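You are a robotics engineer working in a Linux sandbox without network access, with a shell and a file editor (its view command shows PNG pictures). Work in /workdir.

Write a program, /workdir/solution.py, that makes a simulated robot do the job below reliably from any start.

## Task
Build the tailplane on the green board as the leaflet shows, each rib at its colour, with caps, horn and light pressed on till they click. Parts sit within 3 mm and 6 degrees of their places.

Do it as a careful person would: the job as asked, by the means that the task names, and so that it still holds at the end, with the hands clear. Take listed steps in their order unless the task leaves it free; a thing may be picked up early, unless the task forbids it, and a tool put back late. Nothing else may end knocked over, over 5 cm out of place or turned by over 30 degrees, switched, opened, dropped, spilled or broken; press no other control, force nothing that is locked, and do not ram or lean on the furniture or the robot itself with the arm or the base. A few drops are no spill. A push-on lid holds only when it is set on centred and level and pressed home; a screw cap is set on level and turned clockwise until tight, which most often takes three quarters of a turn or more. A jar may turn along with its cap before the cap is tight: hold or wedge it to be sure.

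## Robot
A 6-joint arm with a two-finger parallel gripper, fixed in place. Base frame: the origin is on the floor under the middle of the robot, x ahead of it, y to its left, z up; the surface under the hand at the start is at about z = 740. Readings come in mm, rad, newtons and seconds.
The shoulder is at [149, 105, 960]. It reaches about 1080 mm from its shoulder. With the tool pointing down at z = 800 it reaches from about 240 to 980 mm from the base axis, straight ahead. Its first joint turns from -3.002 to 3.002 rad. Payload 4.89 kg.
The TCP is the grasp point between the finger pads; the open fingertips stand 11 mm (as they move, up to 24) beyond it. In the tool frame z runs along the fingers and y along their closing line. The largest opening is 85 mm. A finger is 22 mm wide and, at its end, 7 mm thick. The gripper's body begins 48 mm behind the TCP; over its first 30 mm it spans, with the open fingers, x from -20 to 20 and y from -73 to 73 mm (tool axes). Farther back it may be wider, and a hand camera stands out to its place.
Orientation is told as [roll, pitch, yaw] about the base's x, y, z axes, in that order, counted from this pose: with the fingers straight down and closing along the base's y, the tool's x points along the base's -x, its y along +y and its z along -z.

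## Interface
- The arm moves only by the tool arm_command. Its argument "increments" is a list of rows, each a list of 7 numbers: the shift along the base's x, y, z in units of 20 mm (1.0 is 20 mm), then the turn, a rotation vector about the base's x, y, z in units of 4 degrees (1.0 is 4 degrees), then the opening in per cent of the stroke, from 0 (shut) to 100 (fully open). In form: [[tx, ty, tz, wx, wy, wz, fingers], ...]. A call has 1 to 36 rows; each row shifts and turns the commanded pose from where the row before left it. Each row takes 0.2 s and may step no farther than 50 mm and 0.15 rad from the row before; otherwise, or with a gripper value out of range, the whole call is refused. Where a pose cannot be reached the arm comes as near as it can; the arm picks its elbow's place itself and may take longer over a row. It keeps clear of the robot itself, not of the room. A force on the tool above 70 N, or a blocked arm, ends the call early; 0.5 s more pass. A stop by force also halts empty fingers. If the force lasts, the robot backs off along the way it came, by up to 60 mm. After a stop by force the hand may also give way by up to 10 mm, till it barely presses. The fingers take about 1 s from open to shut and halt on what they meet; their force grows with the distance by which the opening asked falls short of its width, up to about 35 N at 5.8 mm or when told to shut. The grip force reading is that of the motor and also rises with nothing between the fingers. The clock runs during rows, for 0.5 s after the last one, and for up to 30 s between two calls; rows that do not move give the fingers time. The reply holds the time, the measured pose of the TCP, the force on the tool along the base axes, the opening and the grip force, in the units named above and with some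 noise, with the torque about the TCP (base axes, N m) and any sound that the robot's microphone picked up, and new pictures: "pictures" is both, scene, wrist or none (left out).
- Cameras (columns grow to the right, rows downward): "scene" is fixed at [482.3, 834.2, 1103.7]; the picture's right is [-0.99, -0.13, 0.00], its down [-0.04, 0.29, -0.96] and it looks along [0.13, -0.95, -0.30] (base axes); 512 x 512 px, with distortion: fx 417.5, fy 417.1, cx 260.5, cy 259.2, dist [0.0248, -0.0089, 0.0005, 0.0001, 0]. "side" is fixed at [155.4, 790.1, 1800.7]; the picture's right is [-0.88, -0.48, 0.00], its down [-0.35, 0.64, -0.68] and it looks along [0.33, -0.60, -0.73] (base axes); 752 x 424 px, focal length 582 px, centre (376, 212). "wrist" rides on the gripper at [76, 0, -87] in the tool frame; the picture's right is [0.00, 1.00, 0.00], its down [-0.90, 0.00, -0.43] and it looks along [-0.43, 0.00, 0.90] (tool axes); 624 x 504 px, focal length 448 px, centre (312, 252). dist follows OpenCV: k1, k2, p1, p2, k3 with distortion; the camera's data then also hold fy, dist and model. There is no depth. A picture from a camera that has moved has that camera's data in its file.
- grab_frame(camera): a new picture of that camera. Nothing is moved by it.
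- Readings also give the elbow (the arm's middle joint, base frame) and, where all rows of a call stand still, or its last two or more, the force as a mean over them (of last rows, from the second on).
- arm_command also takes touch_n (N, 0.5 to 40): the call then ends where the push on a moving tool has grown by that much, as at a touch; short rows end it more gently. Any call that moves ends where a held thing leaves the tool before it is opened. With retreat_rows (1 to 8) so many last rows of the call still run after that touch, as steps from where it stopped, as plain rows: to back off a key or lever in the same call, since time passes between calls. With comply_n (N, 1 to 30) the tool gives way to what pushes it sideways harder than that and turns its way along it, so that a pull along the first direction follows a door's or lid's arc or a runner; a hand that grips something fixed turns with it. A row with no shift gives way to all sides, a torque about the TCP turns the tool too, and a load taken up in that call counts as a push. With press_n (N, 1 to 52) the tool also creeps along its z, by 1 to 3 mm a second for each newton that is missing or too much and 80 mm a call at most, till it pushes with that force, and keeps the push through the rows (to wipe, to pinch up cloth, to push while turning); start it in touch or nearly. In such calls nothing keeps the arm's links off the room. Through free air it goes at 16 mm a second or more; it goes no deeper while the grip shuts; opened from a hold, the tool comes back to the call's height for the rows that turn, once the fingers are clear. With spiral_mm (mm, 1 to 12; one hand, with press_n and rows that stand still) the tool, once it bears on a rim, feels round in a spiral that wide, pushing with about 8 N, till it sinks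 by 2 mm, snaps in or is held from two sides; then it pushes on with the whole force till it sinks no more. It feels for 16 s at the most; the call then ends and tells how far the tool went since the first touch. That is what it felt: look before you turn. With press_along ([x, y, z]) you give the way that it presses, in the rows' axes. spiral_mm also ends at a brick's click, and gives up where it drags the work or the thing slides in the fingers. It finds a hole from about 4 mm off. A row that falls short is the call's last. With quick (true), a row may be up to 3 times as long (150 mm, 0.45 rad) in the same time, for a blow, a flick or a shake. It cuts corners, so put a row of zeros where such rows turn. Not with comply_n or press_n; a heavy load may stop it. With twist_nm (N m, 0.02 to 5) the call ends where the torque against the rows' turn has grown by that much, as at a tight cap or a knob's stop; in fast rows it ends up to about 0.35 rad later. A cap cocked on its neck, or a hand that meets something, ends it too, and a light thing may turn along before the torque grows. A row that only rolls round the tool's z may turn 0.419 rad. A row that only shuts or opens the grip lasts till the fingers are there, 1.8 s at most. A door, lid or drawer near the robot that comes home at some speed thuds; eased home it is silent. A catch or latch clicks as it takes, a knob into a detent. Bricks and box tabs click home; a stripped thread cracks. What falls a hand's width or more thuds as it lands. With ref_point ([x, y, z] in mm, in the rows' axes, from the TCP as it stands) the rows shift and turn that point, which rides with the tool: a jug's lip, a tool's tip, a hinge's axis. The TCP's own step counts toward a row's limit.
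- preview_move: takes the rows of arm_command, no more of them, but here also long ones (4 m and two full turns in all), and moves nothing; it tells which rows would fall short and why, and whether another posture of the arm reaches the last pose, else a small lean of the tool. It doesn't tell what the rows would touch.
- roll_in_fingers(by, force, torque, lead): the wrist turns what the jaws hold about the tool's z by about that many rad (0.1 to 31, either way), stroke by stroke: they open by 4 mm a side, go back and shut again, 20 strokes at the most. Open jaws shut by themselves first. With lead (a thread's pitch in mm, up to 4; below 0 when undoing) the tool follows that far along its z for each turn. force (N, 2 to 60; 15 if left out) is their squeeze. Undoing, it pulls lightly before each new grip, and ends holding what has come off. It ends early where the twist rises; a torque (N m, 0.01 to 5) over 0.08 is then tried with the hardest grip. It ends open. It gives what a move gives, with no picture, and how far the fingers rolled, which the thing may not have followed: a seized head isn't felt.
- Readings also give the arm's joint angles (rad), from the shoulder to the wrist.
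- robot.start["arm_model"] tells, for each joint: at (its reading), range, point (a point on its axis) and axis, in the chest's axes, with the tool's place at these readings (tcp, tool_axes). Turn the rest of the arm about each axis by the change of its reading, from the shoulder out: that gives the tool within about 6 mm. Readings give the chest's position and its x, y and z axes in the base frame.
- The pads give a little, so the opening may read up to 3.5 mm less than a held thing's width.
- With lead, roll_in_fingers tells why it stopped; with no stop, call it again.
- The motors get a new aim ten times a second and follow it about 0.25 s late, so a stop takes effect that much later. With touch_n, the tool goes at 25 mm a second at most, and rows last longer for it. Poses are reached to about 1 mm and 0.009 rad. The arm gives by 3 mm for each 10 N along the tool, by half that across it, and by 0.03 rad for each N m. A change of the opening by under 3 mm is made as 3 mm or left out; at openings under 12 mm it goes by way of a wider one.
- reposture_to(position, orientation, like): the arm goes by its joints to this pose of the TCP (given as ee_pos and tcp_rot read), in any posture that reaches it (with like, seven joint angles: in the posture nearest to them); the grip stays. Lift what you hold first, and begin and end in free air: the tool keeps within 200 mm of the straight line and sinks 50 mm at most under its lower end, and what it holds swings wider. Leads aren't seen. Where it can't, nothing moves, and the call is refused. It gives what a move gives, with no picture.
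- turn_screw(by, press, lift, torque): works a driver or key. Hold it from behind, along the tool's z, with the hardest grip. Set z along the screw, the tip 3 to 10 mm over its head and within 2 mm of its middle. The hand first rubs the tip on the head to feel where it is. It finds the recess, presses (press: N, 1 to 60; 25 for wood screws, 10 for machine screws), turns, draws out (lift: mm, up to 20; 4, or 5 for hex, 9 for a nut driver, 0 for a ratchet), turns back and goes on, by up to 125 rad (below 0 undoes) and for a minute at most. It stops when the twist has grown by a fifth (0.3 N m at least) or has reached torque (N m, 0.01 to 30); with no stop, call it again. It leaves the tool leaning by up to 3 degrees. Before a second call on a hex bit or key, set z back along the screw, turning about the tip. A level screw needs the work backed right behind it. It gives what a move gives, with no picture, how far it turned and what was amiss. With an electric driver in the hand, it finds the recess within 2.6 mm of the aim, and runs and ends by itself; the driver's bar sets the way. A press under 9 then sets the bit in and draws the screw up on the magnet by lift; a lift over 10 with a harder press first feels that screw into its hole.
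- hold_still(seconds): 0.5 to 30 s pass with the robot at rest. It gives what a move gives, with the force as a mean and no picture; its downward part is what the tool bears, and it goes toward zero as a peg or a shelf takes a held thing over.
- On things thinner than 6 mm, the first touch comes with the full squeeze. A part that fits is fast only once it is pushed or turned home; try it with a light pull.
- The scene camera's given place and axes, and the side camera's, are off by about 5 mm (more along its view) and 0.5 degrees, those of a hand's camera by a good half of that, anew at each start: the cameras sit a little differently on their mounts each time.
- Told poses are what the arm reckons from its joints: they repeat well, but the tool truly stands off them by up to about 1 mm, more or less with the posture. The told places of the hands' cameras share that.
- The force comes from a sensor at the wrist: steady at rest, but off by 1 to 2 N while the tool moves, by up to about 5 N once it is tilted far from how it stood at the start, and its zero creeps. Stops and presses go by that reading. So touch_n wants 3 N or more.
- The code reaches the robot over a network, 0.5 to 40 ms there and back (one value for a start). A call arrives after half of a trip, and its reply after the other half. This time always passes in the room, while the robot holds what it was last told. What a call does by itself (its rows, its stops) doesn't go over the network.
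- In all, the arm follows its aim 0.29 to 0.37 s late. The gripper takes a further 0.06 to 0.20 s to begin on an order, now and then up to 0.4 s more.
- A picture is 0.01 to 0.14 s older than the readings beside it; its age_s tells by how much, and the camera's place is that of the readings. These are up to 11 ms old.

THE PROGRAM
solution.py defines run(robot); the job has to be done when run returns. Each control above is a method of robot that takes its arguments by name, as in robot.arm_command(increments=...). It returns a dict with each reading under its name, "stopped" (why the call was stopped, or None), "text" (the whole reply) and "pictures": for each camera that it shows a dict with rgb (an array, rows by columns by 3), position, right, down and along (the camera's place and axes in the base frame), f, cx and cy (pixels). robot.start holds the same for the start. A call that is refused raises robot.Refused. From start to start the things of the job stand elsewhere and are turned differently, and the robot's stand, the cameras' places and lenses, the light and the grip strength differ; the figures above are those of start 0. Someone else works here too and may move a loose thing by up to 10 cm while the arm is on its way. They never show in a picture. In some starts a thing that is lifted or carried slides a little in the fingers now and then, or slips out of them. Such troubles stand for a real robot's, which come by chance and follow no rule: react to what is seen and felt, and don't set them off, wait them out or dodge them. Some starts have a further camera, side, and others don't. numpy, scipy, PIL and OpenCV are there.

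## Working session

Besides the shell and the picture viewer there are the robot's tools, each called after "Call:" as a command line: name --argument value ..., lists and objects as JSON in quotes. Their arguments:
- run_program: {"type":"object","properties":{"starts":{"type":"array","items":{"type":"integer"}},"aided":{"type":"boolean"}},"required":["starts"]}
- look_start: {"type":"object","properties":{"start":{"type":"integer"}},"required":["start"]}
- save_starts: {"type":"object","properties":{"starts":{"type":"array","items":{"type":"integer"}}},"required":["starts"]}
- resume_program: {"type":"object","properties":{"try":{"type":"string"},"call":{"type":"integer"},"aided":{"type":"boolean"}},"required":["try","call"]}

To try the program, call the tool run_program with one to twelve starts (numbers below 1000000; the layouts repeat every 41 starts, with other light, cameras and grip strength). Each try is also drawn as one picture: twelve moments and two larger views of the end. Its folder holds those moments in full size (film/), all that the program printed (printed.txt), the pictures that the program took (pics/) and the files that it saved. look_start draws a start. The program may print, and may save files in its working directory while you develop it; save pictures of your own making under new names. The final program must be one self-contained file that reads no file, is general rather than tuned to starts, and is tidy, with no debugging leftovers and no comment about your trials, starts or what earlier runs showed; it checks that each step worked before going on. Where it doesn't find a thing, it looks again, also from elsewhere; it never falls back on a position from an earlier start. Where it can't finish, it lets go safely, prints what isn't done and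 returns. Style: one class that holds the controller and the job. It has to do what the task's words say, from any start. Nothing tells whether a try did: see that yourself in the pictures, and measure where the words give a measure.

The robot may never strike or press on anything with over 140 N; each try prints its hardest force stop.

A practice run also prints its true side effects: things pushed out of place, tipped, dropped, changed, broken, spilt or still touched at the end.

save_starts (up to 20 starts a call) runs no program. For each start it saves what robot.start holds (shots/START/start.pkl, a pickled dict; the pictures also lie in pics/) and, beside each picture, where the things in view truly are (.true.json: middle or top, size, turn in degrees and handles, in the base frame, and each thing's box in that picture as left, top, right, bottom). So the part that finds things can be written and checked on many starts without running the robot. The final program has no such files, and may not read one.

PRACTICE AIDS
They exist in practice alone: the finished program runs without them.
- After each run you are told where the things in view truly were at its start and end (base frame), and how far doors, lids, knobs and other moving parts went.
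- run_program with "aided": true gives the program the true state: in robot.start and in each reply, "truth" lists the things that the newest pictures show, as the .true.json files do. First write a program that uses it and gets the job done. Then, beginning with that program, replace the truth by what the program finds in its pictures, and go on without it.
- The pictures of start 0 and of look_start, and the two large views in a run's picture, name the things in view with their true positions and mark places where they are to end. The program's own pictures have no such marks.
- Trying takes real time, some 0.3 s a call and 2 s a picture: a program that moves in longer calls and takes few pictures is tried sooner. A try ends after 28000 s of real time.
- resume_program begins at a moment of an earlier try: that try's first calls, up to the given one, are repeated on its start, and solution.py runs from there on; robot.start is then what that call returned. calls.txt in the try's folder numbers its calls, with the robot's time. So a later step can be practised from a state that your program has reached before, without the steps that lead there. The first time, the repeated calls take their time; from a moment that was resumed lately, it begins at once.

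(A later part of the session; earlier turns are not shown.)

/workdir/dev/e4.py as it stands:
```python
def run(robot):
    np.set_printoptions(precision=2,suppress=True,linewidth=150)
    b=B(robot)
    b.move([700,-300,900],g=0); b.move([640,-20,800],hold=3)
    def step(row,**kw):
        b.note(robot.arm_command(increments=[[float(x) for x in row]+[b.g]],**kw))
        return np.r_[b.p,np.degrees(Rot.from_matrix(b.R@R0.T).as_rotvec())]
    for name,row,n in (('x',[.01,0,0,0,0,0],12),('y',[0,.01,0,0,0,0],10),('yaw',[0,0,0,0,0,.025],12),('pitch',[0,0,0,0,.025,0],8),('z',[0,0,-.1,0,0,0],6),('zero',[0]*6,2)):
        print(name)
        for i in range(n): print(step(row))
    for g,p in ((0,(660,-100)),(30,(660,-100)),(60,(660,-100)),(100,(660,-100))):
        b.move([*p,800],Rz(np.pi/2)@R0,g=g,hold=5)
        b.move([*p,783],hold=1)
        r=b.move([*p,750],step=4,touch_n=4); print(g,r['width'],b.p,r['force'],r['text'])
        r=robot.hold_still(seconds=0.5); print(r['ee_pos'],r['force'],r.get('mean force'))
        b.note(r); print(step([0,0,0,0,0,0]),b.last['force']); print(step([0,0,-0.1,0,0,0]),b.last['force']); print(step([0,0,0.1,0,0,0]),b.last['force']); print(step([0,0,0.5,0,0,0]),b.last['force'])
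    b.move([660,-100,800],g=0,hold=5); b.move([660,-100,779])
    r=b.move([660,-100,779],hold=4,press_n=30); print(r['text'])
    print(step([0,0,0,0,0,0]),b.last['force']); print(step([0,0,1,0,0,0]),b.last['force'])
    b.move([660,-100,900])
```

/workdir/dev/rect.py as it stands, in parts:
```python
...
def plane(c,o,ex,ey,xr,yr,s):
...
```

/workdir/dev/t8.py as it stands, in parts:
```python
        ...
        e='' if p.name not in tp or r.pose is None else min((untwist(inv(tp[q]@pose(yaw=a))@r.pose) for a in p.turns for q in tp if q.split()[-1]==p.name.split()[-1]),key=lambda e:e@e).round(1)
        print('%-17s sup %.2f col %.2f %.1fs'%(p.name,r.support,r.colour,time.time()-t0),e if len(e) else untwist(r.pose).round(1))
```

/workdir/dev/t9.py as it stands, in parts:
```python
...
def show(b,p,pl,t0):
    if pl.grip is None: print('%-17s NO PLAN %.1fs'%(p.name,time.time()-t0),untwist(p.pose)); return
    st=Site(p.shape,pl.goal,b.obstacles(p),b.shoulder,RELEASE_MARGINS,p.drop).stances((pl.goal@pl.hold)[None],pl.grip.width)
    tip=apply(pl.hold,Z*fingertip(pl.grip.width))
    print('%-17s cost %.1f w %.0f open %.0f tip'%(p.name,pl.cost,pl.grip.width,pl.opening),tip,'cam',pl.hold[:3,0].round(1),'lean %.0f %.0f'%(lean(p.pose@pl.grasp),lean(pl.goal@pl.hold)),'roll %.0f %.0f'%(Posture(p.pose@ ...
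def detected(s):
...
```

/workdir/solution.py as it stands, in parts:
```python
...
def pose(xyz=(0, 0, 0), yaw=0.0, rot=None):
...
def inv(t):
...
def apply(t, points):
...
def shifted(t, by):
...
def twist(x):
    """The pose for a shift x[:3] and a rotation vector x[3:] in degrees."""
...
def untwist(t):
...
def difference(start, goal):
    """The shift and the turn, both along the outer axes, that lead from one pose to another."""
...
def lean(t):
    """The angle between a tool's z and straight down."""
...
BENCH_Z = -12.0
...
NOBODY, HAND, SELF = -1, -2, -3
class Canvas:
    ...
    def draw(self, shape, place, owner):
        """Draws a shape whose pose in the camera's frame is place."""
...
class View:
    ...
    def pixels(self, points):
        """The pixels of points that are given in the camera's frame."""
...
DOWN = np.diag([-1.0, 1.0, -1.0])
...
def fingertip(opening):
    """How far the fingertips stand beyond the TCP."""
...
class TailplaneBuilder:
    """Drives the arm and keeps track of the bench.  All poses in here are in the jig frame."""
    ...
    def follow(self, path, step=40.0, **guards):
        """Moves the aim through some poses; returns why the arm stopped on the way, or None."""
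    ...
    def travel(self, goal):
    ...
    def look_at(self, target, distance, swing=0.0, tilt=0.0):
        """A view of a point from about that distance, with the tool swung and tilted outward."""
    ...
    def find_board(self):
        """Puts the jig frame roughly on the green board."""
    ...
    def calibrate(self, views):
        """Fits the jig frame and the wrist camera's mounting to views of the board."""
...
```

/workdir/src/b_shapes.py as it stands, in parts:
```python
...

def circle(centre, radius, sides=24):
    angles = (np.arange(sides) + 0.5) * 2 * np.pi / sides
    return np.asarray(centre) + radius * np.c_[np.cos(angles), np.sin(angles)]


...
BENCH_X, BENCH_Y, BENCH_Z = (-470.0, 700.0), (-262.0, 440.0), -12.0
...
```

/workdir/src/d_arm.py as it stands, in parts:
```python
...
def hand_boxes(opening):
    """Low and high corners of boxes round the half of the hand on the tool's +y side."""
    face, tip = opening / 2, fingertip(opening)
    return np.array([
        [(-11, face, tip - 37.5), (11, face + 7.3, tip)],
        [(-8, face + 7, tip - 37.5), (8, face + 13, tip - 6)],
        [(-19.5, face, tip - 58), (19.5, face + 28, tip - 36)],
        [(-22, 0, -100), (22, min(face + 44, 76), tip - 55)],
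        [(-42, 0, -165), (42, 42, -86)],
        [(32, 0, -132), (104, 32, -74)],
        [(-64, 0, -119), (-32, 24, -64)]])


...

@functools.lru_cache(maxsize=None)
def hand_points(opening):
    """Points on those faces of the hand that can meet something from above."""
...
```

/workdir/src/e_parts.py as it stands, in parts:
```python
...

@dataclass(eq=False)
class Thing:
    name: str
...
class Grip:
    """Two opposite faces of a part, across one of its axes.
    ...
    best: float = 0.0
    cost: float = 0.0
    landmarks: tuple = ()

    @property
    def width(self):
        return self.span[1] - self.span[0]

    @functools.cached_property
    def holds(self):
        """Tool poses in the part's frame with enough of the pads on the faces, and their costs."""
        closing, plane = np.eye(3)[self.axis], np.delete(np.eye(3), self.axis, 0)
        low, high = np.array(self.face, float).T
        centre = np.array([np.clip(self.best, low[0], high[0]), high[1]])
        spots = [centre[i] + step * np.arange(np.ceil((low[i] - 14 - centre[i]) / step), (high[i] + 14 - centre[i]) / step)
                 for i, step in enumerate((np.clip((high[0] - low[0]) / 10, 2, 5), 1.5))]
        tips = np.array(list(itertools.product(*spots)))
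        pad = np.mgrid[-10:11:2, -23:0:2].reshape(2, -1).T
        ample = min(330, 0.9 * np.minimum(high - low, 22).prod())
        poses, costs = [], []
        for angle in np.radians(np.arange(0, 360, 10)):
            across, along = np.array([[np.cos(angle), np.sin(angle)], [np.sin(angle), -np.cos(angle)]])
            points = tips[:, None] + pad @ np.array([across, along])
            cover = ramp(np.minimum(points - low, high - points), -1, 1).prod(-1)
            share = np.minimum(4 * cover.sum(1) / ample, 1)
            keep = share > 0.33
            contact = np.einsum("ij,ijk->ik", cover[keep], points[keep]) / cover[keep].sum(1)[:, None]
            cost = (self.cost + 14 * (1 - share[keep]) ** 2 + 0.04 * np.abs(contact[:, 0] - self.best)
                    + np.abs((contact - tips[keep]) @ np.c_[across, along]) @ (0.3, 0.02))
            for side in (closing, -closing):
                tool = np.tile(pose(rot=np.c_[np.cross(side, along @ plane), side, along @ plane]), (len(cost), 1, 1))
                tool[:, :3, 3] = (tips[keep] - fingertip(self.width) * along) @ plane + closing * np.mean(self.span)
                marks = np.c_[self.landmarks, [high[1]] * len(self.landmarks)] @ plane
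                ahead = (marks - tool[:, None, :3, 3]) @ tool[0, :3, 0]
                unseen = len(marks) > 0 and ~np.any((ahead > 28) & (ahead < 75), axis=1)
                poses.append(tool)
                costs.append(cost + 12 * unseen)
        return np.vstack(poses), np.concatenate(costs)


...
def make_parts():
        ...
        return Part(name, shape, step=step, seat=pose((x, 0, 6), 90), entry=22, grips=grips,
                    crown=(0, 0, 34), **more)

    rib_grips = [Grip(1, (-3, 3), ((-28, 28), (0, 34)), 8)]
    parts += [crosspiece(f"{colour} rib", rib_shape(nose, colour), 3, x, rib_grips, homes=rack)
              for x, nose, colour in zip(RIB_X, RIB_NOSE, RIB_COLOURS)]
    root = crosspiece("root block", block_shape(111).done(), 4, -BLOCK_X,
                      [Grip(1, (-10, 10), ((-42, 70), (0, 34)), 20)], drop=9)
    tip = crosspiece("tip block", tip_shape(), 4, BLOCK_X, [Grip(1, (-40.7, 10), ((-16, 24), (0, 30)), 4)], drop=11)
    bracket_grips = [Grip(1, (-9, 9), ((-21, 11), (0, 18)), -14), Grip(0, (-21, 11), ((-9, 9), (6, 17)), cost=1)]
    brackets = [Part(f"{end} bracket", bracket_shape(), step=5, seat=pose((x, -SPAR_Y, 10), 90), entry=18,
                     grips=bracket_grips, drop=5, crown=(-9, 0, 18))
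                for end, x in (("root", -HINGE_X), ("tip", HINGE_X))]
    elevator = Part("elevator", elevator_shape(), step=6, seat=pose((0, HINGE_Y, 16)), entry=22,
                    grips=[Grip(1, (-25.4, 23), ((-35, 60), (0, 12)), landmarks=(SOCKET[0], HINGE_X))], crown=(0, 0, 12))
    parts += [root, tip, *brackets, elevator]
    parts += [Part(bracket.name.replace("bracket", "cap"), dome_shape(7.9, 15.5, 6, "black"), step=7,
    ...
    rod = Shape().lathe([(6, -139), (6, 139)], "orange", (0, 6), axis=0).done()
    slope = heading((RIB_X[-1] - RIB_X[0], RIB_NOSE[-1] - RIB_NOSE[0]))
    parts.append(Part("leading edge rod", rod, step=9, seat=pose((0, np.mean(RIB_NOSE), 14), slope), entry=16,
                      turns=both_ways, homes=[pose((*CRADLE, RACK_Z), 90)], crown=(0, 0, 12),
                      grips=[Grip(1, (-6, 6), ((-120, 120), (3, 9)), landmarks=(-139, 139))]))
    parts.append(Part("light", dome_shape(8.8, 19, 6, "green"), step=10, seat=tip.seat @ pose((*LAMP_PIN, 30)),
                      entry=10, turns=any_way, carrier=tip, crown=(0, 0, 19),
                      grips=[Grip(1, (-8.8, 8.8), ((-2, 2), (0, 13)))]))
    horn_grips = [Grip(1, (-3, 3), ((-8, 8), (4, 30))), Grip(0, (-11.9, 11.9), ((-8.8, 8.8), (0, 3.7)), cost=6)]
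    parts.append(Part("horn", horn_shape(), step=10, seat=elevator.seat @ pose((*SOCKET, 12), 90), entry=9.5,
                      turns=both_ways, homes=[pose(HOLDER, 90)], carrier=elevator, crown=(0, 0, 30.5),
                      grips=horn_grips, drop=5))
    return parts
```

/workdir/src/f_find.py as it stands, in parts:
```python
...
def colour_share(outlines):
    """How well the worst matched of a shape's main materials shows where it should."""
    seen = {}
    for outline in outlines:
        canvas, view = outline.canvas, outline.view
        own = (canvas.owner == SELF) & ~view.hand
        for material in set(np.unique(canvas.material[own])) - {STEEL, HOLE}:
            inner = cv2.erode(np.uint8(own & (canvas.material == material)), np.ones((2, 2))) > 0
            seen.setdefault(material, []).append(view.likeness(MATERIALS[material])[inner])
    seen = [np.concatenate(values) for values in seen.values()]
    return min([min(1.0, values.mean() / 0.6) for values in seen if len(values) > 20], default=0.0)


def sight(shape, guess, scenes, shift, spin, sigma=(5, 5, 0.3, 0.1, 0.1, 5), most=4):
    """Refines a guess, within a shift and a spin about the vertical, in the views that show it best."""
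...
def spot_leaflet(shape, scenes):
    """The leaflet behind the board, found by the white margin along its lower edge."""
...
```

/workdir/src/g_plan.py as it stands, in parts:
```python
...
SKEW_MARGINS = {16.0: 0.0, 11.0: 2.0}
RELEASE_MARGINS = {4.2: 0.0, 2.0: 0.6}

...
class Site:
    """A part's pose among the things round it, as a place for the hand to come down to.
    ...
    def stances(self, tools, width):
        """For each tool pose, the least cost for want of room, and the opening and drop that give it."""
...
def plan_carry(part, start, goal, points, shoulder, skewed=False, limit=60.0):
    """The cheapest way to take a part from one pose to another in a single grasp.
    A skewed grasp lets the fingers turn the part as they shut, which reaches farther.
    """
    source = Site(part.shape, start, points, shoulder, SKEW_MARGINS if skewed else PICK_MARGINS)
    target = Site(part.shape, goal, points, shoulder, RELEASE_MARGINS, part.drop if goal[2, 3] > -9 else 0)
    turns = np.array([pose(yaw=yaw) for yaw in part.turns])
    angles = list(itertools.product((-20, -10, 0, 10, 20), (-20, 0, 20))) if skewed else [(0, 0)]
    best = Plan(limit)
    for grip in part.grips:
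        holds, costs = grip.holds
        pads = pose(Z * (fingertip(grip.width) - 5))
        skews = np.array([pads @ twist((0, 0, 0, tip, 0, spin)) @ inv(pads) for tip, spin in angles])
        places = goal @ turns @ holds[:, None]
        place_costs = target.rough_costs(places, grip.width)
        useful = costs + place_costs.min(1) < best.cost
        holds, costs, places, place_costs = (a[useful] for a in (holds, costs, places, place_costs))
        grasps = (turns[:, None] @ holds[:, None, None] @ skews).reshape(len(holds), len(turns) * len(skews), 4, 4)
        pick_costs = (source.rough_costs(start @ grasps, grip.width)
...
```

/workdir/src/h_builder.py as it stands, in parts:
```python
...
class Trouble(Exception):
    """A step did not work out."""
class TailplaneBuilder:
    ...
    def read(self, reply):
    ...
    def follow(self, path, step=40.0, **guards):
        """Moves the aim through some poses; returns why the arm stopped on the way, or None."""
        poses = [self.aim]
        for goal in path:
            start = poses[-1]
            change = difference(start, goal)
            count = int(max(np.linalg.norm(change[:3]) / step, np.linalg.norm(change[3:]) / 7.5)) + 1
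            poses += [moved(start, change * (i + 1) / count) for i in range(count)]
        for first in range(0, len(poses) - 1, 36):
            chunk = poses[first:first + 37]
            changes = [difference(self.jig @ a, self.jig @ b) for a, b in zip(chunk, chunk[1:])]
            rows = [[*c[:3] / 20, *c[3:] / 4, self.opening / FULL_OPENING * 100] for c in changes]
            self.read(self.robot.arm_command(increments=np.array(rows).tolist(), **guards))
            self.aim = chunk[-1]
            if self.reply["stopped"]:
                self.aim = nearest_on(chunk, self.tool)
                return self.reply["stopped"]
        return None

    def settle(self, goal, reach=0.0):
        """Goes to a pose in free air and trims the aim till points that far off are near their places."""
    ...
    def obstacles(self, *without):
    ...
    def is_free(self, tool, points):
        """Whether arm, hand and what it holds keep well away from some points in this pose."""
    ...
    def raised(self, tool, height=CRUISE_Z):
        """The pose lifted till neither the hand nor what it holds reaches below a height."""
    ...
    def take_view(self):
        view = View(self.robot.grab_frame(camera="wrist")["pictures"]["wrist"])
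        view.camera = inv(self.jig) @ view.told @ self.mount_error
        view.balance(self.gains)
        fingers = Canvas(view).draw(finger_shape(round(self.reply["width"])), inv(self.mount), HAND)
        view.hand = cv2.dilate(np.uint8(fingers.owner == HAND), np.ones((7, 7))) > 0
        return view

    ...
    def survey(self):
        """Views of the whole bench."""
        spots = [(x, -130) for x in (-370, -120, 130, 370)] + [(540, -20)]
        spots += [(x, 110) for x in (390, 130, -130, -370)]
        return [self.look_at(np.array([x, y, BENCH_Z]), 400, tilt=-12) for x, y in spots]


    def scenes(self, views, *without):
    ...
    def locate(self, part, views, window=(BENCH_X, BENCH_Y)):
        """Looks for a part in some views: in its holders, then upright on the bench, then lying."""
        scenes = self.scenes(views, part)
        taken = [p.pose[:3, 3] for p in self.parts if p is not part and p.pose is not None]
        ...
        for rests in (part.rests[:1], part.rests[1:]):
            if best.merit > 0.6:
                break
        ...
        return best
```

View /tmp/m.png

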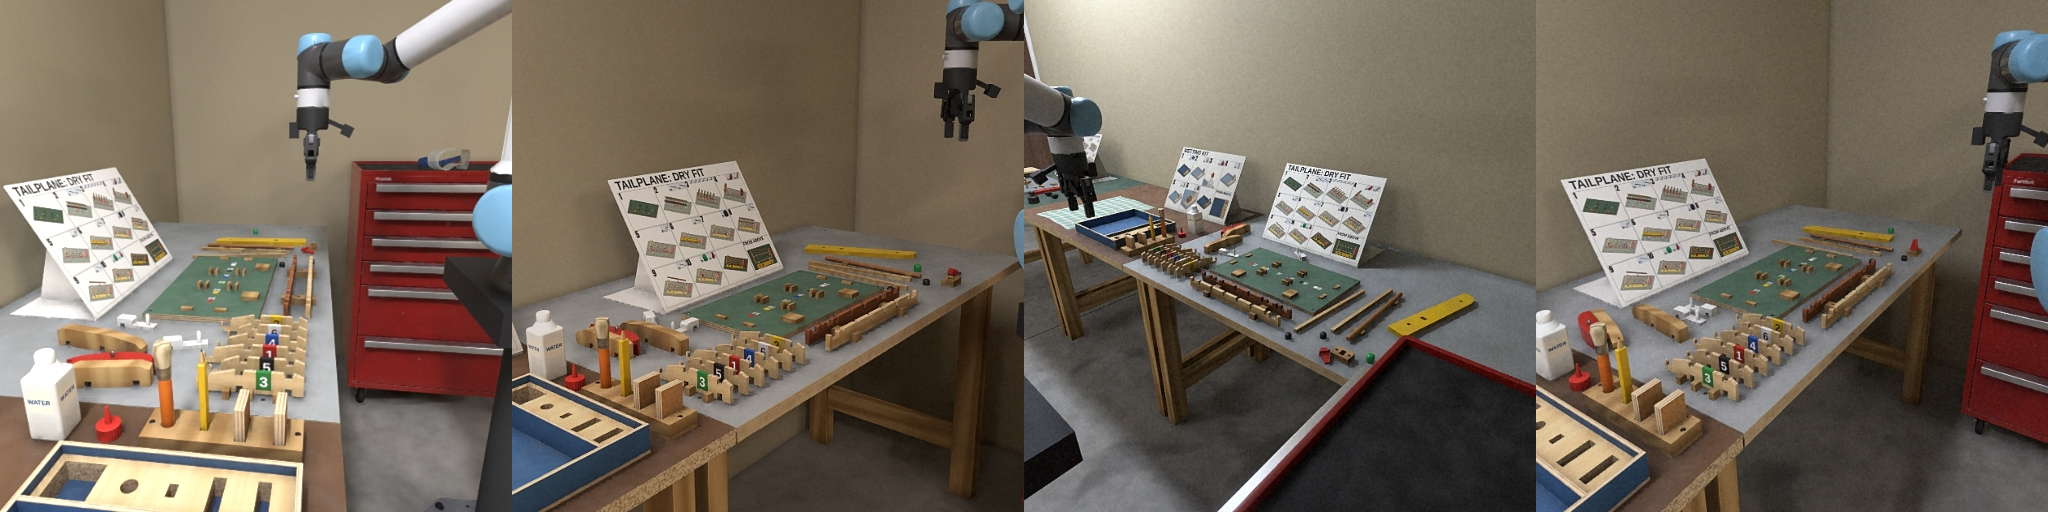

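```bash
cd /workdir && cat > dev/e6.py <<'EOF'

def run(robot):
    np.set_printoptions(precision=2,suppress=True,linewidth=150)
    b=TailplaneBuilder(robot)
    views=b.find_board()
    views.append(b.look_at(np.zeros(3),300,0,-20)); b.calibrate(views)
    b.opening=20.
    def at(y,d): return pose((-130,y,BENCH_Z-d+fingertip(20)),rot=DOWN)
    b.travel(at(-305,-30))
    for d in (2,4,6,8,10,13,16,20,25,31):
        b.follow([at(-300,d)]*2)
        s=b.follow([at(-272,d)],step=2,touch_n=3)
        f=inv(b.jig)[:3,:3]@b.reply['force']
        print(d,(b.tool[:3,3]-(0,0,BENCH_Z+fingertip(20))),b.reply['width'],f,bool(s))
        b.follow([at(-300,d)])
    print(b.reply['text'][:600]); print(s)
    b.follow([at(-300,-60)])
EOF
cat src/*.py dev/e6.py > solution.py
```

```text
(no output)
```

Call:
run_program --starts '[0]'

```text
start 0: the program ran to its end; ended at 61 s after 37 calls; force stops 0; side effects: none; picture: runs/009_start0/film.png
truly, at the start (base frame, mm): main spar middle [495.0, -100.0, 758.0], turned -90.0 degrees; hinge spar middle [539.0, -100.0, 758.0], turned -90.0 degrees; red rib middle [576.0, 254.0, 761.0], turned -90.0 degrees; yellow rib middle [574.0, 143.0, 761.0], turned -90.0 degrees; green rib middle [571.0, 328.0, 761.0], turned -90.0 degrees; blue rib middle [569.0, 217.0, 761.0], turned -90.0 degrees; black rib middle [566.0, 291.0, 761.0], turned -90.0 degrees; white rib middle [564.0, 180.0, 761.0], turned -90.0 degrees; root block middle [845.0, 229.0, 757.0], turned 80.0 degrees; tip block middle [789.0, 313.0, 760.0], turned -81.0 degrees; hinge bracket middle [703.0, 205.0, 754.0], turned -73.0 degrees; hinge bracket middle [820.0, 139.0, 754.0], turned -97.0 degrees; elevator middle [667.0, -510.0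, 746.0], turned 1.0 degrees; stringer middle [707.0, -336.0, 745.0], turned 10.0 degrees; stringer middle [702.0, -396.0, 745.0], turned -2.0 degrees; leading edge rod middle [690.0, -431.0, 750.0], turned 0.0 degrees
truly, at the end (base frame, mm): main spar middle [495.0, -100.0, 758.0], turned -90.0 degrees; hinge spar middle [539.0, -100.0, 758.0], turned -90.0 degrees; red rib middle [576.0, 254.0, 761.0], turned -90.0 degrees; yellow rib middle [574.0, 143.0, 761.0], turned -90.0 degrees; green rib middle [571.0, 328.0, 761.0], turned -90.0 degrees; blue rib middle [569.0, 217.0, 761.0], turned -90.0 degrees; black rib middle [566.0, 291.0, 761.0], turned -90.0 degrees; white rib middle [564.0, 180.0, 761.0], turned -90.0 degrees; root block middle [845.0, 229.0, 757.0], turned 80.0 degrees; tip block middle [789.0, 313.0, 760.0], turned -81.0 degrees; hinge bracket middle [703.0, 205.0, 754.0], turned -73.0 degrees; hinge bracket middle [820.0, 139.0, 754.0], turned -97.0 degrees; elevator middle [667.0, -510.0, 746.0], turned 1.0 degrees; stringer middle [707.0, -336.0, 745.0], turned 10.0 degrees; stringer middle [702.0, -396.0, 745.0], turned -2.0 degrees; leading edge rod middle [690.0, -431.0, 750.0], turned 0.0 degrees
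2 [-129.11 -278.48   -2.75] 20.2 [-0.91 -2.19  0.6 ] True
4 [-129.41 -278.98   -4.75] 20.5 [-0.81 -1.3  -0.1 ] True
6 [-129.43 -283.68   -6.25] 20.2 [-1.21 -1.89  0.3 ] True
8 [-129.24 -284.18   -7.95] 20.2 [-0.32 -3.1   0.1 ] True
10 [-128.84 -285.18  -10.55] 20.2 [-0.31 -1.7  -0.1 ] True
13 [-129.14 -285.18  -13.35] 20.2 [-0.91 -1.99  0.  ] True
16 [-128.64 -285.28  -16.25] 20.5 [-1.11 -1.49  0.6 ] True
20 [-128.54 -285.38  -20.75] 20.5 [-0.31 -1.3  -0.4 ] True
25 [-128.44 -285.28  -25.95] 20.5 [-0.61 -1.6   0.1 ] True
31 [-128.35 -285.78  -31.75] 20.5 [-0.61 -1.5   0.  ] True
time: 59.4
ee_pos: [406.5, 27.9, 731.5]
tcp_rot: [0.002, 0.0, -1.564]
force: [-0.5, 1.1, -0.4]
ft_torque: [-0.16, -0.06, 0.0]
width: 20.5
grasp_force: 0.1
joint angles: [-0.316, 0.354, 0.0, 2.601, 2.955, 1.569, 1.248]
elbow: [202.1, -39.0, 1358.8]
joints allow a turn about the tool's z of: [1.745, -4.189]
chest position: [-0.1, 0.0, 960.1]
chest axes: [[1.0, 0.0, 0.0], [0.0, 1.0, 0.0], [0.0, 0.0, 1.0]]
stopped in row 10: the force on the tool changed by as much as was asked; the commanded pose now lies on the row's line, as far along as the tool got
```

```bash
cd /workdir && python - <<'EOF'
s=open('src/d_arm.py').read()
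s=s.replace("(11, face + 7.3, tip)]","(11, face + 7.1, tip)]").replace("(8, face + 13, tip - 6)]","(8, face + 13.8, tip - 5)]")
open('src/d_arm.py','w').write(s)
s=open('src/g_plan.py').read()
s=s.replace("{4.2: 0.0, 2.0: 0.6}","{4.2: 0.0, 1.6: 0.6}").replace("holds, costs = grip.holds","holds, costs = grip.holds(part.shape)")
open('src/g_plan.py','w').write(s)
s=open('src/e_parts.py').read()
s=s.replace("@dataclass\nclass Grip","@dataclass(frozen=True)\nclass Grip")
s=s.replace('''    @functools.cached_property
    def holds(self):''','''    @functools.lru_cache(maxsize=None)
    def holds(self, shape):''')
s=s.replace('''        poses, costs = [], []
        for angle''','''        beyond = np.abs(shape.skin @ closing - np.mean(self.span)) - self.width / 2
        juts = np.unique(np.round(shape.skin[(beyond > 0.8) & (beyond < 8)] @ plane.T), axis=0)
        poses, costs = [], []
        for angle''')
s=s.replace('''            keep = share > 0.33
''','''            s, t = np.moveaxis((juts - tips[:, None]) @ np.c_[across, along], -1, 0)
            keep = (share > 0.33) & ~np.any((np.abs(s) < 12.2) & (t < 1.2), axis=1)
''')
s=s.replace('''    horn_grips = [Grip(1, (-3, 3), ((-8, 8), (4, 30))), Grip(0, (-11.9, 11.9), ((-8.8, 8.8), (0, 3.7)), cost=6)]
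''','''    horn_grips = [Grip(1, (-3, 3), ((-8, 8), (4, 30))),
                  Grip(0, (-11.9, 11.9), ((-8.8, 8.8), (0, 3.7)), cost=3),
                  Grip(0, (-7.3, 7.3), ((-4.8, 4.8), (-9.4, 0)), cost=4),
                  Grip(0, (-6.8, 6.8), ((-3, 3), (20, 25)), cost=9)]
''')
open('src/e_parts.py','w').write(s)

s=open('src/h_builder.py').read()
s=s.replace('''        spots += [(x, 110) for x in (390, 130, -130, -370)]
        return [self.look_at(np.array([x, y, BENCH_Z]), 400, tilt=-12) for x, y in spots]

''','''        spots += [(x, 130) for x in (390, 130, -130, -370)]
        return [self.look_at(np.array([x, y, BENCH_Z]), 400, tilt=-12) for x, y in spots]
''')
s=s.replace("if best.merit > 0.6:","if best.merit > 0.5:")
s+='''    def confirm(self, part, view):
        """Refits a loose part in a close view; where it is gone, it is looked for afresh."""
        seen = sight(part.shape, part.pose, self.scenes([view], part), 4, 0 if len(part.turns) > 2 else 3)
        if seen.merit < 0.4:
            part.pose = None
            raise Trouble(f"the {part.name} is not where it was")
        part.pose = seen.pose

    def gauge(self, view):
        """Fits the pose of the held part between the fingers."""
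        shape, scenes = self.held.shape, self.scenes([view])
        pads = pose(Z * (fingertip(self.reply["width"]) - 7))
        camera, local = inv(view.camera) @ self.tool @ pads, inv(pads) @ self.in_hand
        match = align(shape, scenes, lambda x, _: camera @ twist(x) @ local, (2, 0.4, 1.5, 0.7, 1.5, 0.7),
                      {0: 3, 2: 3, 4: 3})
        self.in_hand = pads @ twist(match.x) @ local
        return match

    def offset_seen(self, thing, view):
        """How far a thing on the board seems to lie off its pose in a view with the held part."""
        scenes = self.scenes([view], thing)
        scenes[0][1].draw(self.held.shape, inv(view.camera) @ self.tool @ self.in_hand, HAND)
        seen = sight(thing.shape, thing.pose, scenes, 0, 0, sigma=(1, 1, 0.2, 0.05, 0.05, 0.3))
        return seen.pose @ inv(thing.pose) if seen.support > 0.4 else np.eye(4)

    def inspect(self, part, view):
        """Measures a part that should be in its seat; returns how far its corners are from there."""
        seen = sight(part.shape, part.pose, self.scenes([view], part), 0, 0, sigma=(1, 1, 2, 1, 1, 1))
        part.pose = seen.pose
        return seen

    # ------------------------------------------------------------ handling

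    def set_opening(self, opening):
        self.opening = opening
        self.follow([self.aim])

    def rise(self):
        self.follow([self.raised(self.aim)] * 2)

    def plan(self, part, start, goal, limit=60.0):
        points = self.obstacles(part)
        plan = plan_carry(part, start, goal, points, self.shoulder, False, limit)
        return plan if plan.grip else plan_carry(part, start, goal, points, self.shoulder, True, limit)

    def free_spot(self, part, rest):
        """A resting pose shifted to where the bench is empty and within easy reach."""
        cell, low = 4.0, np.array([BENCH_X[0], BENCH_Y[0]])
        free = np.ones(((BENCH_X[1] - BENCH_X[0]) // int(cell), (BENCH_Y[1] - BENCH_Y[0]) // int(cell)), np.uint8)
        return rest

    def next_carry(self, part):
        seat = part.seat if part.carrier is None else part.carrier.pose @ inv(part.carrier.seat) @ part.seat
        plan = self.plan(part, part.pose, seat)
        if plan.grip is None:
            raise Trouble(f"there is no way to grip the {part.name}")
        return plan

    def take(self, part):
        """Looks closely at a part, grips it and lifts it; returns the plan that it follows."""
        for _ in range(3):
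            plan, before = self.next_carry(part), part.pose
            grasp = part.pose @ plan.grasp
            self.opening = plan.opening
            above = self.raised(shifted(grasp, 50 * Z))
            behind = self.raised(grasp @ pose(-Z * min((above - grasp)[2, 3] / -grasp[2, 2], 150)))
            self.travel(behind if self.is_free(behind, self.obstacles()) else above)
            self.confirm(part, self.take_view())
            if distance(part.shape, before, part.pose) < 3:
                break
        grasp = part.pose @ plan.grasp
        self.aim = self.tool
        self.travel(shifted(grasp, 36 * Z))
        self.settle(shifted(grasp, 36 * Z))
        if self.follow([grasp, grasp], step=5, touch_n=7):
            raise Trouble(f"the fingers met something beside the {part.name}")
        error = untwist(inv(self.tool) @ grasp)
        self.set_opening(0.0)
        if not max(plan.grip.width - 5, 1) < self.reply["width"] < plan.grip.width + 2:
            self.set_opening(plan.opening)
            raise Trouble(f"the fingers missed the {part.name}")
        self.held, self.in_hand = part, twist(error * (1, 0, 1, 0, 1, 0)) @ inv(plan.hold)
        self.follow([shifted(self.aim, 14 * Z)], step=7)
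        return plan

    def lower(self, goal, drop):
        """Lowers the held part till it is drop above its goal; returns by how much it falls short."""
        tool = goal @ inv(self.in_hand)
        reach = np.linalg.norm(apply(self.in_hand, self.held.shape.corners), axis=1).max()
        above = shifted(tool, Z * (self.held.entry + 4))
        self.aim = self.tool
        self.follow([shifted(above, Z * (self.aim - above)[2, 3])])
        self.settle(above, reach)
        self.follow([shifted(tool, Z * (drop if drop else -1.5))] * 2, step=4, touch_n=7)
        return (self.tool - tool)[2, 3] - drop

    def push(self, force):
        """Pushes straight down with a force; returns whether something clicked."""
        self.follow([self.aim] * 8, press_n=force, press_along=[0, 0, -1])
        clicked = "click" in self.reply["text"]
        self.follow([shifted(self.aim, Z * force / 2.6)])
        self.aim = self.tool
        return clicked

    def put(self, plan):
        """Carries the held part to the goal of its plan, sets it in and lets go."""
        part = self.held
        for _ in range(3):
            self.travel(self.raised(plan.goal @ inv(self.in_hand)))
            view = self.take_view()
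            self.gauge(view)
            goal = self.offset_seen(part.carrier or self.board, view) @ plan.goal
            site = Site(part.shape, goal, self.obstacles(part), self.shoulder, RELEASE_MARGINS, part.drop)
            (cost,), (opening,), (drop,) = site.stances((goal @ inv(self.in_hand))[None], plan.grip.width)
            short = self.lower(goal, drop)
            if part.carrier and not drop:
                self.push(45)
                break
            if short < 2:
                break
        self.set_opening(opening)
        part.pose, self.held = plan.goal, None
        self.rise()
        self.inspect(part, self.take_view())
        part.placed = True

    # ------------------------------------------------------------ the job

    def prepare(self):
        views = self.find_board()
        for x, distance, swing, tilt in ((0, 330, 0, -25), (-60, 260, 75, 0), (60, 260, -75, 0), (0, 250, 0, 15)):
            views.append(self.look_at(x * X, distance, swing, tilt))
        self.calibrate(views)
        views += self.survey()
        self.leaflet.pose = spot_leaflet(self.leaflet.shape, self.scenes(views)).pose
        for part in self.parts:
            self.locate(part, views)

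    def build(self):
        self.prepare()
        for part in self.parts:
            try:
                self.put(self.take(part))
            except Trouble as trouble:
                print(trouble)
                if self.held or part.pose is None:
                    return
                self.rise()


def run(robot):
    TailplaneBuilder(robot).build()
'''
open('src/h_builder.py','w').write(s)
s=open('src/b_shapes.py').read()
s=s.replace('''def circle(centre''','''def distance(shape, one, other):
    """How far the corners of a shape lie apart in two poses, at most."""
    return np.linalg.norm(apply(one, shape.corners) - apply(other, shape.corners), axis=1).max()


def circle(centre''')
open('src/b_shapes.py','w').write(s)
EOF
cat > dev/dbg.py <<'EOF'


# ======================= development logging =======================
import time as _time, pickle as _pickle, traceback as _tb
np.set_printoptions(precision=1,suppress=True,linewidth=220)
_log=open('log.txt','w'); _n=[0]; _tiles=[]; _last=[None]; _fits=[]
def LOG(*a): print(*a,file=_log,flush=True)
class _Robot:
    def __init__(s,r): s.r=r; s.start=r.start; s.Refused=r.Refused
    def __getattr__(s,k):
        f=getattr(s.r,k)
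        def g(**kw):
            out=f(**kw); _n[0]+=1
            extra=[l for l in out['text'].split('\n') if not l.startswith(('time','ee_pos','tcp_rot','force','mean force','ft_torque','width','grasp_force','joint','elbow','chest','wrist','stopped in row')) and l.strip()]
            if out['stopped'] or (extra and k!='grab_frame') or 'press_n' in kw or 'touch_n' in kw:
                b=_B[0]; R=b.jig[:3,:3].T; t=apply(inv(b.jig),out['ee_pos'])
                LOG('      #%d'%_n[0],{q:v for q,v in kw.items() if q not in('increments','press_along')},'tcp',t,'F',R@out['force'],'T',np.round(100*R@out['ft_torque']),'w',out['width'],(out['stopped'] or '')[:75],' | '.join(extra)[:260])
            return out
        return g
_B=[None]
_align=align
def align(*a,**k):
    _last[0]=m=_align(*a,**k); _fits.append(m); del _fits[:-8]; return m
def _tile(label,m=None):
    m=m or _last[0]
    for o in m.outlines[:1]:
        im=np.clip(255*(o.view.rgb[...,::-1]/255.)**0.77,0,255).astype(np.uint8)
        a=np.maximum(o.pixels.min(0)-30,0).astype(int); b=(o.pixels.max(0)+30).astype(int); im=im[a[1]:b[1],a[0]:b[0]]
        z=min(3,420/max(im.shape[:2])); im=cv2.resize(im,None,fx=z,fy=z,interpolation=cv2.INTER_CUBIC)
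        for p in o.pixels: cv2.circle(im,tuple(np.round(((p-a+0.5)*z-0.5)*16).astype(int).tolist()),10,(255,0,255),-1,cv2.LINE_AA,4)
        im=np.pad(im,((16,0),(0,max(0,150-im.shape[1])),(0,0))); cv2.putText(im,'%d %s'%(_n[0],label),(1,12),0,0.42,(255,255,255),1,cv2.LINE_AA)
        import os; os.makedirs('fits',exist_ok=True); cv2.imwrite('fits/%03d_%s.jpg'%(_n[0],label.replace(' ','_')),im,[1,92])
def _wrap(name,after,before=None):
    f=getattr(TailplaneBuilder,name,None)
    if f is None: return
    def g(self,*a,**k):
        ctx=before(self,*a,**k) if before else None; t0=_time.process_time()
        try: r=f(self,*a,**k)
        except Trouble as e:
            LOG('   !! #%d %s: %s'%(_n[0],name,e))
            if name in('confirm','gauge') and _last[0]: _tile('FAIL '+name); LOG('      support %.2f colour %.2f'%(_last[0].support,colour_share(_last[0].outlines)))
            raise
        after(self,r,ctx,_time.process_time()-t0,*a,**k); return r
    setattr(TailplaneBuilder,name,g)
def _state(b):
    _pickle.dump(dict(jig=b.jig,gains=b.gains,mount=b.mount,err=b.mount_error,leaflet=b.leaflet.pose,parts=[(p.pose,p.placed) for p in b.parts]),open('state%03d.pkl'%_n[0],'wb'))
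def _q(): return 'sup %.2f col %.2f'%(_last[0].support,colour_share(_last[0].outlines))
def _plan(b,p,c,t,part,*a):
    LOG('   plan cost %.1f w %.0f open %.0f tip'%(p.cost,p.grip.width,p.opening),apply(p.hold,Z*fingertip(p.grip.width)),'lean %.0f %.0f'%(lean(part.pose@p.grasp),lean(p.goal@p.hold)),'skew' if not np.allclose(p.hold,p.grasp) else '','goal',untwist(p.goal),'%.1fs'%t)
_wrap('next_carry',_plan)
_wrap('calibrate',lambda b,r,c,t,v:LOG('calibrated',untwist(b.jig),untwist(b.mount_error),'%.2f'%r.support))
_wrap('locate',lambda b,r,c,t,p,*a,**k:LOG('   #%d locate %-17s sup %.2f col %.2f'%(_n[0],p.name,r.support,r.colour),None if r.pose is None else untwist(r.pose),'%.0fs'%t))
_wrap('confirm',lambda b,r,c,t,p,*a:(LOG('   #%d confirm'%_n[0],_q(),difference(c,p.pose)),_tile('confirm '+p.name)),lambda b,p,*a:p.pose)
_wrap('gauge',lambda b,r,c,t,*a:(LOG('   #%d gauge'%_n[0],'sup %.2f col %.2f'%(r.support,colour_share(r.outlines)),r.x,'+-',r.spread,'w',b.reply['width'],'%.1fs'%t),_tile('gauge '+b.held.name,r)))
_wrap('offset_seen',lambda b,r,c,t,th,v:(LOG('   offset',th.name,_q(),difference(th.pose,r@th.pose)),th is b.board or _tile('offset '+th.name)))
_wrap('inspect',lambda b,r,c,t,p,*a:(LOG('   #%d inspect'%_n[0],_q(),difference(c,p.pose) if p.pose is not None else None,r if isinstance(r,(float,bool)) else ''),_tile('inspect '+p.name)),lambda b,p,*a:p.pose)
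_wrap('lower',lambda b,r,c,t,g,d,*a:LOG('   lower drop %.0f short'%d,np.round(r,1),'off',difference(g,b.tool@b.in_hand)))
_wrap('take',lambda b,r,c,t,p:LOG('   #%d took w %.1f'%(_n[0],b.reply['width'])),lambda b,p:(LOG('== %s (after #%d, t=%.0f)'%(p.name,_n[0],b.reply['time'])),_state(b)))
for _k in('push','tamp','feel_in'): _wrap(_k,lambda b,r,c,t,*a,_k=_k,**k:LOG('   #%d %s'%(_n[0],_k),r))
_run=run
def run(robot):
    r=_Robot(robot); _init=TailplaneBuilder.__init__
    def init(self,*a): _B[0]=self; _init(self,*a)
    TailplaneBuilder.__init__=init
    try: _run(r)
    except Exception: LOG(_tb.format_exc()); raise
    finally: LOG('end #%d cpu %.0f'%(_n[0],_time.process_time())); _state(_B[0])
EOF
cat > mk.sh <<'EOF'
#!/bin/bash
# mk.sh [extra dev files]: assembles solution.py
cd /workdir && cat src/*.py "$@" > solution.py && python -m py_compile solution.py && python -m pyflakes solution.py 2>/dev/null | head
EOF
chmod +x mk.sh; ./mk.sh dev/dbg.py; cd dev; python t9.py 0 | grep -E "block|horn|rod"
```

```text
root block        cost 11.3 w 20 open 34 tip [20.   0.  23.5] cam [-1.  0.  0.] lean 0 0 roll -164 -7 rel 23 drop 7.0 c 7.6  0.8s
tip block         cost 11.1 w 51 open 65 tip [  4.   -15.35  19.5 ] cam [-1.  0.  0.] lean 0 0 roll 5 -33 rel 54 drop 11.0 c 9.6  0.7sTraceback (most recent call last):
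  File "/workdir/dev/t9.py", line 21, in <module>
    t0=time.time(); pl=plan_carry(p,p.pose,p.seat,b.obstacles(p),b.shoulder)
                       ~~~~~~~~~~^^^^^^^^^^^^^^^^^^^^^^^^^^^^^^^^^^^^^^^^^^^
  File "<string>", line 1200, in plan_carry
  File "<string>", line 828, in holds
IndexError: index 0 is out of bounds for axis 0 with size 0
```

```bash
cd /workdir && python - <<'EOF'
s=open('src/e_parts.py').read()
s=s.replace('''                tool = np.tile(pose(rot=np.c_[np.cross(side, along @ plane), side, along @ plane]), (len(cost), 1, 1))
''','''                rot = np.c_[np.cross(side, along @ plane), side, along @ plane]
                tool = np.tile(pose(rot=rot), (len(cost), 1, 1))
''').replace("@ tool[0, :3, 0]","@ rot[:, 0]").replace("drop=9)","drop=8)").replace("drop=11)","drop=8)")
open('src/e_parts.py','w').write(s)
EOF
./mk.sh dev/dbg.py; wc -l src/*; cd dev; python t9.py 0 8| grep -E "block|horn|rod"
```

```text
   91 src/a_head.py
  251 src/b_shapes.py
  298 src/c_vision.py
  131 src/d_arm.py
  158 src/e_parts.py
  154 src/f_find.py
  147 src/g_plan.py
  379 src/h_builder.py
 1609 total
root block        cost 11.3 w 20 open 34 tip [20.   0.  23.5] cam [-1.  0.  0.] lean 0 0 roll -164 -7 rel 23 drop 7.0 c 7.6  0.8s
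tip block         cost 11.8 w 51 open 65 tip [  4.   -15.35  22.5 ] cam [-1.  0.  0.] lean 0 0 roll 5 -33 rel 54 drop 8.0 c 8.1  0.6s
leading edge rod  cost 10.8 w 12 open 26 tip [-105.    0.    6.] cam [-1.   0.  -0.2] lean 10 10 roll -54 89 rel 20 drop 0.0 c 0.0  1.0s
horn              NO PLAN 1.2s [ 309.13 -188.81   -2.57  100.55  -21.27  -17.16]
horn              NO PLAN 0.1s [ 309.13 -188.81   -2.57  100.55  -21.27  -17.16]
root block        NO PLAN 1.1s [-407.01   39.7   -11.97    0.     -0.01 -101.34]
tip block         cost 12.4 w 51 open 65 tip [  4.   -15.35  22.5 ] cam [1. 0. 0.] lean 0 0 roll 24 152 rel 54 drop 8.0 c 8.1  0.6s
leading edge rod  cost 12.2 w 12 open 26 tip [-105.    0.    6.] cam [-1.   0.  -0.2] lean 10 10 roll -44 90 rel 20 drop 0.0 c 0.0  1.0s
horn              NO PLAN 1.4s [ 294.6  -215.13   -2.61   82.49   71.3    57.52]
horn              NO PLAN 0.1s [ 294.6  -215.13   -2.61   82.49   71.3    57.52]
```

Call:
run_program --starts '[1]'

```text
start 1: the program crashed; ended at 99 s after 38 calls; force stops 0; side effects: tp main spar is still touched; picture: runs/010_start1/film.png
truly, at the start (base frame, mm): main spar middle [421.0, -279.0, 758.0], turned -135.0 degrees; hinge spar middle [452.0, -311.0, 758.0], turned -135.0 degrees; red rib middle [728.0, -87.0, 761.0], turned -135.0 degrees; yellow rib middle [648.0, -164.0, 761.0], turned -135.0 degrees; green rib middle [777.0, -31.0, 761.0], turned -135.0 degrees; blue rib middle [697.0, -108.0, 761.0], turned -135.0 degrees; black rib middle [747.0, -54.0, 761.0], turned -135.0 degrees; white rib middle [667.0, -130.0, 761.0], turned -135.0 degrees; root block middle [848.0, -242.0, 757.0], turned -136.0 degrees; tip block middle [923.0, -231.0, 760.0], turned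 -136.0 degrees; hinge bracket middle [797.0, -292.0, 754.0], turned 136.0 degrees; hinge bracket middle [856.0, -337.0, 754.0], turned -167.0 degrees; elevator middle [315.0, -833.0, 746.0], turned 156.0 degrees; stringer middle [382.0, -598.0, 745.0], turned -48.0 degrees; stringer middle [364.0, -652.0, 745.0], turned -41.0 degrees; leading edge rod middle [322.0, -684.0, 746.0], turned -47.0 degrees
truly, at the end (base frame, mm): main spar middle [595.0, -453.0, 847.0], turned -135.0 degrees; hinge spar middle [452.0, -311.0, 758.0], turned -135.0 degrees; red rib middle [728.0, -87.0, 761.0], turned -135.0 degrees; yellow rib middle [648.0, -164.0, 761.0], turned -135.0 degrees; green rib middle [777.0, -31.0, 761.0], turned -135.0 degrees; blue rib middle [697.0, -108.0, 761.0], turned -135.0 degrees; black rib middle [747.0, -54.0, 761.0], turned -135.0 degrees; white rib middle [667.0, -130.0, 761.0], turned -135.0 degrees; root block middle [848.0, -242.0, 757.0], turned -136.0 degrees; tip block middle [923.0, -231.0, 760.0], turned -136.0 degrees; hinge bracket middle [797.0, -292.0, 754.0], turned 136.0 degrees; hinge bracket middle [856.0, -337.0, 754.0], turned -167.0 degrees; elevator middle [315.0, -833.0, 746.0], turned 156.0 degrees; stringer middle [382.0, -598.0, 745.0], turned -48.0 degrees; stringer middle [364.0, -652.0, 745.0], turned -41.0 degrees; leading edge rod middle [322.0, -684.0, 746.0], turned -47.0 degrees
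Traceback (most recent call last):
  File "solution.py", line 1674, in run
    try: _run(r)
         ~~~~^^^
  File "solution.py", line 1609, in run
    TailplaneBuilder(robot).build()
    ~~~~~~~~~~~~~~~~~~~~~~~~~~~~~^^
  File "solution.py", line 1600, in build
    self.put(self.take(part))
    ~~~~~~~~^^^^^^^^^^^^^^^^^
  File "solution.py", line 1569, in put
    goal = self.offset_seen(part.carrier or self.board, view) @ plan.goal
           ~~~~~~~~~~~~~~~~^^^^^^^^^^^^^^^^^^^^^^^^^^^^^^^^^^
  File "solution.py", line 1647, in g
    try: r=f(self,*a,**k)
           ~^^^^^^^^^^^^^
  File "solution.py", line 1480, in offset_seen
    seen = sight(thing.shape, thing.pose, scenes, 0, 0, sigma=(1, 1, 0.2, 0.05, 0.05, 0.3))
  File "solution.py", line 1058, in sight
    return Sighting(pivot @ twist(match.x) @ local, match.support, colour_share(match.outlines))
                                                                   ~~~~~~~~~~~~^^^^^^^^^^^^^^^^
  File "solution.py", line 1035, in colour_share
    seen.setdefault(material, []).append(view.likeness(MATERIALS[material])[inner])
                                         ~~~~~~~~~~~~~^^^^^^^^^^^^^^^^^^^^^
  File "solution.py", line 480, in likeness
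    limits = {"white": (0.1, 0.3), "black": (-0.2, -0.7), "ink": (0.45, 0.2)}[material]
             ~~~~~~~~~~~~~~~~~~~~~~~~~~~~~~~~~~~~~~~~~~~~~~~~~~~~~~~~~~~~~~~~^^^^^^^^^^
KeyError: 'board'
```

```bash
cd /workdir && sed -i 's/- {STEEL, HOLE}:/- {BOARD, STEEL, HOLE}:/' src/f_find.py && ./mk.sh dev/dbg.py && cat runs/010_start1/log.txt | head -40
```

```text
calibrated [ 569.9 -427.8  752.4   -0.    -0.  -135.1] [-2.4 -2.   2.3 -0.2  0.2  0.4] 0.84
   #29 locate main spar         sup 0.51 col 1.00 [   0.3 -211.    -8.     0.    -0.    -0.1] 0s
   #29 locate hinge spar        sup 0.70 col 1.00 [   0.  -166.3   -7.9   -0.    -0.    -0. ] 0s
   #29 locate red rib           sup 0.65 col 1.00 [-353.7 -155.6   -8.    -0.    -0.    89.9] 1s
   #29 locate yellow rib        sup 0.66 col 1.00 [-242.5 -155.4   -8.    -0.    -0.    89.9] 1s
   #29 locate green rib         sup 0.78 col 0.70 [-427.5 -156.2   -8.     0.    -0.    90.2] 0s
   #29 locate blue rib          sup 0.60 col 1.00 [-315.  -155.6   -7.9   -0.     0.    90.2] 0s
   #29 locate black rib         sup 0.65 col 0.43 [-390.6 -156.    -8.    -0.    -0.    89.9] 9s
   #29 locate white rib         sup 0.60 col 0.61 [-279.5 -155.4   -8.    -0.    -0.    89.9] 8s
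   #29 locate root block        sup 0.74 col 1.00 [-329.2   37.1  -12.1   -0.     0.    88.8] 2s
   #29 locate tip block         sup 0.67 col 1.00 [-405.5   97.   -12.    -0.     0.    89.1] 3s
   #29 locate root bracket      sup 0.78 col 1.00 [-230.5   63.8  -12.     0.     0.     0.9] 2s
   #29 locate tip bracket       sup 0.72 col 1.00 [-253.4  160.1  -12.1    0.     0.    58.5] 2s
   #29 locate elevator          sup 0.74 col 1.00 [470.7 108.7 -11.9   0.   -0.  -69.4] 3s
   #29 locate root cap          sup 0.87 col 1.00 [ 316.6 -164.2  -12.     0.    -0.     0.1] 1s
   #29 locate tip cap           sup 0.77 col 1.00 [ 210.3 -128.5  -12.     0.    -0.     0.1] 1s
   #29 locate front stringer    sup 0.74 col 1.00 [253.6 -11.6 -11.9  -0.    0.   87.4] 1s
   #29 locate rear stringer     sup 0.70 col 1.00 [304.1  14.  -11.9   0.   -0.   93.7] 2s
   #29 locate leading edge rod  sup 0.75 col 1.00 [356.1   6.6 -12.6  -0.    0.   88.3] 2s
   #29 locate light             sup 0.63 col 1.00 [409.4 -94.5 -12.   -0.   -0.   -0. ] 1s
   #29 locate horn              sup 0.77 col 1.00 [ 421.4 -181.4   -2.6   83.8   69.    55.7] 4s
== main spar (after #29, t=52)
   plan cost 0.8 w 9 open 23 tip [ 0.  0. 13.] lean 0 0  goal [ 0. 35.  0.  0.  0.  0.] 0.6s
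   #31 confirm sup 0.55 col 1.00 [ 0.8 -0.1  0.1  0.  -0.   0.2]
      #34 {'touch_n': 7} tcp [   0.8 -210.5   29.9] F [0.6 0.2 0.6] T [-1.  7.  1.] w 22.4  
   #36 took w 8.8
   #38 gauge sup 0.57 col 1.00 [ 0.5 -0.1 -0.4  0.3  0.4  0.3] +- [0.1 0.1 0.3 0.4 0.4 0.1] w 8.8 0.1s
Traceback (most recent call last):
  File "solution.py", line 1674, in run
    try: _run(r)
         ~~~~^^^
  File "solution.py", line 1609, in run
    TailplaneBuilder(robot).build()
    ~~~~~~~~~~~~~~~~~~~~~~~~~~~~~^^
  File "solution.py", line 1600, in build
    self.put(self.take(part))
    ~~~~~~~~^^^^^^^^^^^^^^^^^
  File "solution.py", line 1569, in put
    goal = self.offset_seen(part.carrier or self.board, view) @ plan.goal
           ~~~~~~~~~~~~~~~~^^^^^^^^^^^^^^^^^^^^^^^^^^^^^^^^^^
```

Call:
run_program --starts '[1]'

```text
start 1: the program ran to its end; ended at 540 s after 332 calls; force stops 0; side effects: none; picture: runs/011_start1/film.png
truly, at the start (base frame, mm): main spar middle [421.0, -279.0, 758.0], turned -135.0 degrees; hinge spar middle [452.0, -311.0, 758.0], turned -135.0 degrees; red rib middle [728.0, -87.0, 761.0], turned -135.0 degrees; yellow rib middle [648.0, -164.0, 761.0], turned -135.0 degrees; green rib middle [777.0, -31.0, 761.0], turned -135.0 degrees; blue rib middle [697.0, -108.0, 761.0], turned -135.0 degrees; black rib middle [747.0, -54.0, 761.0], turned -135.0 degrees; white rib middle [667.0, -130.0, 761.0], turned -135.0 degrees; root block middle [848.0, -242.0, 757.0], turned -136.0 degrees; tip block middle [923.0, -231.0, 760.0], turned -136.0 degrees; hinge bracket middle [797.0, -292.0, 754.0], turned 136.0 degrees; hinge bracket middle [856.0, -337.0, 754.0], turned -167.0 degrees; elevator middle [315.0, -833.0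, 746.0], turned 156.0 degrees; stringer middle [382.0, -598.0, 745.0], turned -48.0 degrees; stringer middle [364.0, -652.0, 745.0], turned -41.0 degrees; leading edge rod middle [322.0, -684.0, 746.0], turned -47.0 degrees
truly, at the end (base frame, mm): main spar middle [594.0, -453.0, 766.0], turned -135.0 degrees; hinge spar middle [545.0, -403.0, 766.0], turned -135.0 degrees; red rib middle [678.0, -357.0, 775.0], turned -135.0 degrees; yellow rib middle [640.0, -391.0, 775.0], turned -135.0 degrees; green rib middle [602.0, -425.0, 775.0], turned -135.0 degrees; blue rib middle [565.0, -459.0, 775.0], turned -135.0 degrees; black rib middle [527.0, -494.0, 775.0], turned -135.0 degrees; white rib middle [489.0, -528.0, 775.0], turned -135.0 degrees; root block middle [695.0, -341.0, 775.0], turned -135.0 degrees; tip block middle [460.0, -555.0, 778.0], turned -135.0 degrees; hinge bracket middle [598.0, -313.0, 776.0], turned -135.0 degrees; hinge bracket middle [453.0, -456.0, 776.0], turned -135.0 degrees; elevator middle [506.0, -366.0, 774.0], turned -135.0 degrees; stringer middle [594.0, -453.0, 787.0], turned -135.0 degrees; stringer middle [415.0, -631.0, 745.0], turned -61.0 degrees; leading edge rod middle [322.0, -684.0, 746.0], turned -47.0 degrees
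the arm was stopped on its way (stopped in row 11: the held thing left the tool; the commanded pose is now the measured one)
```

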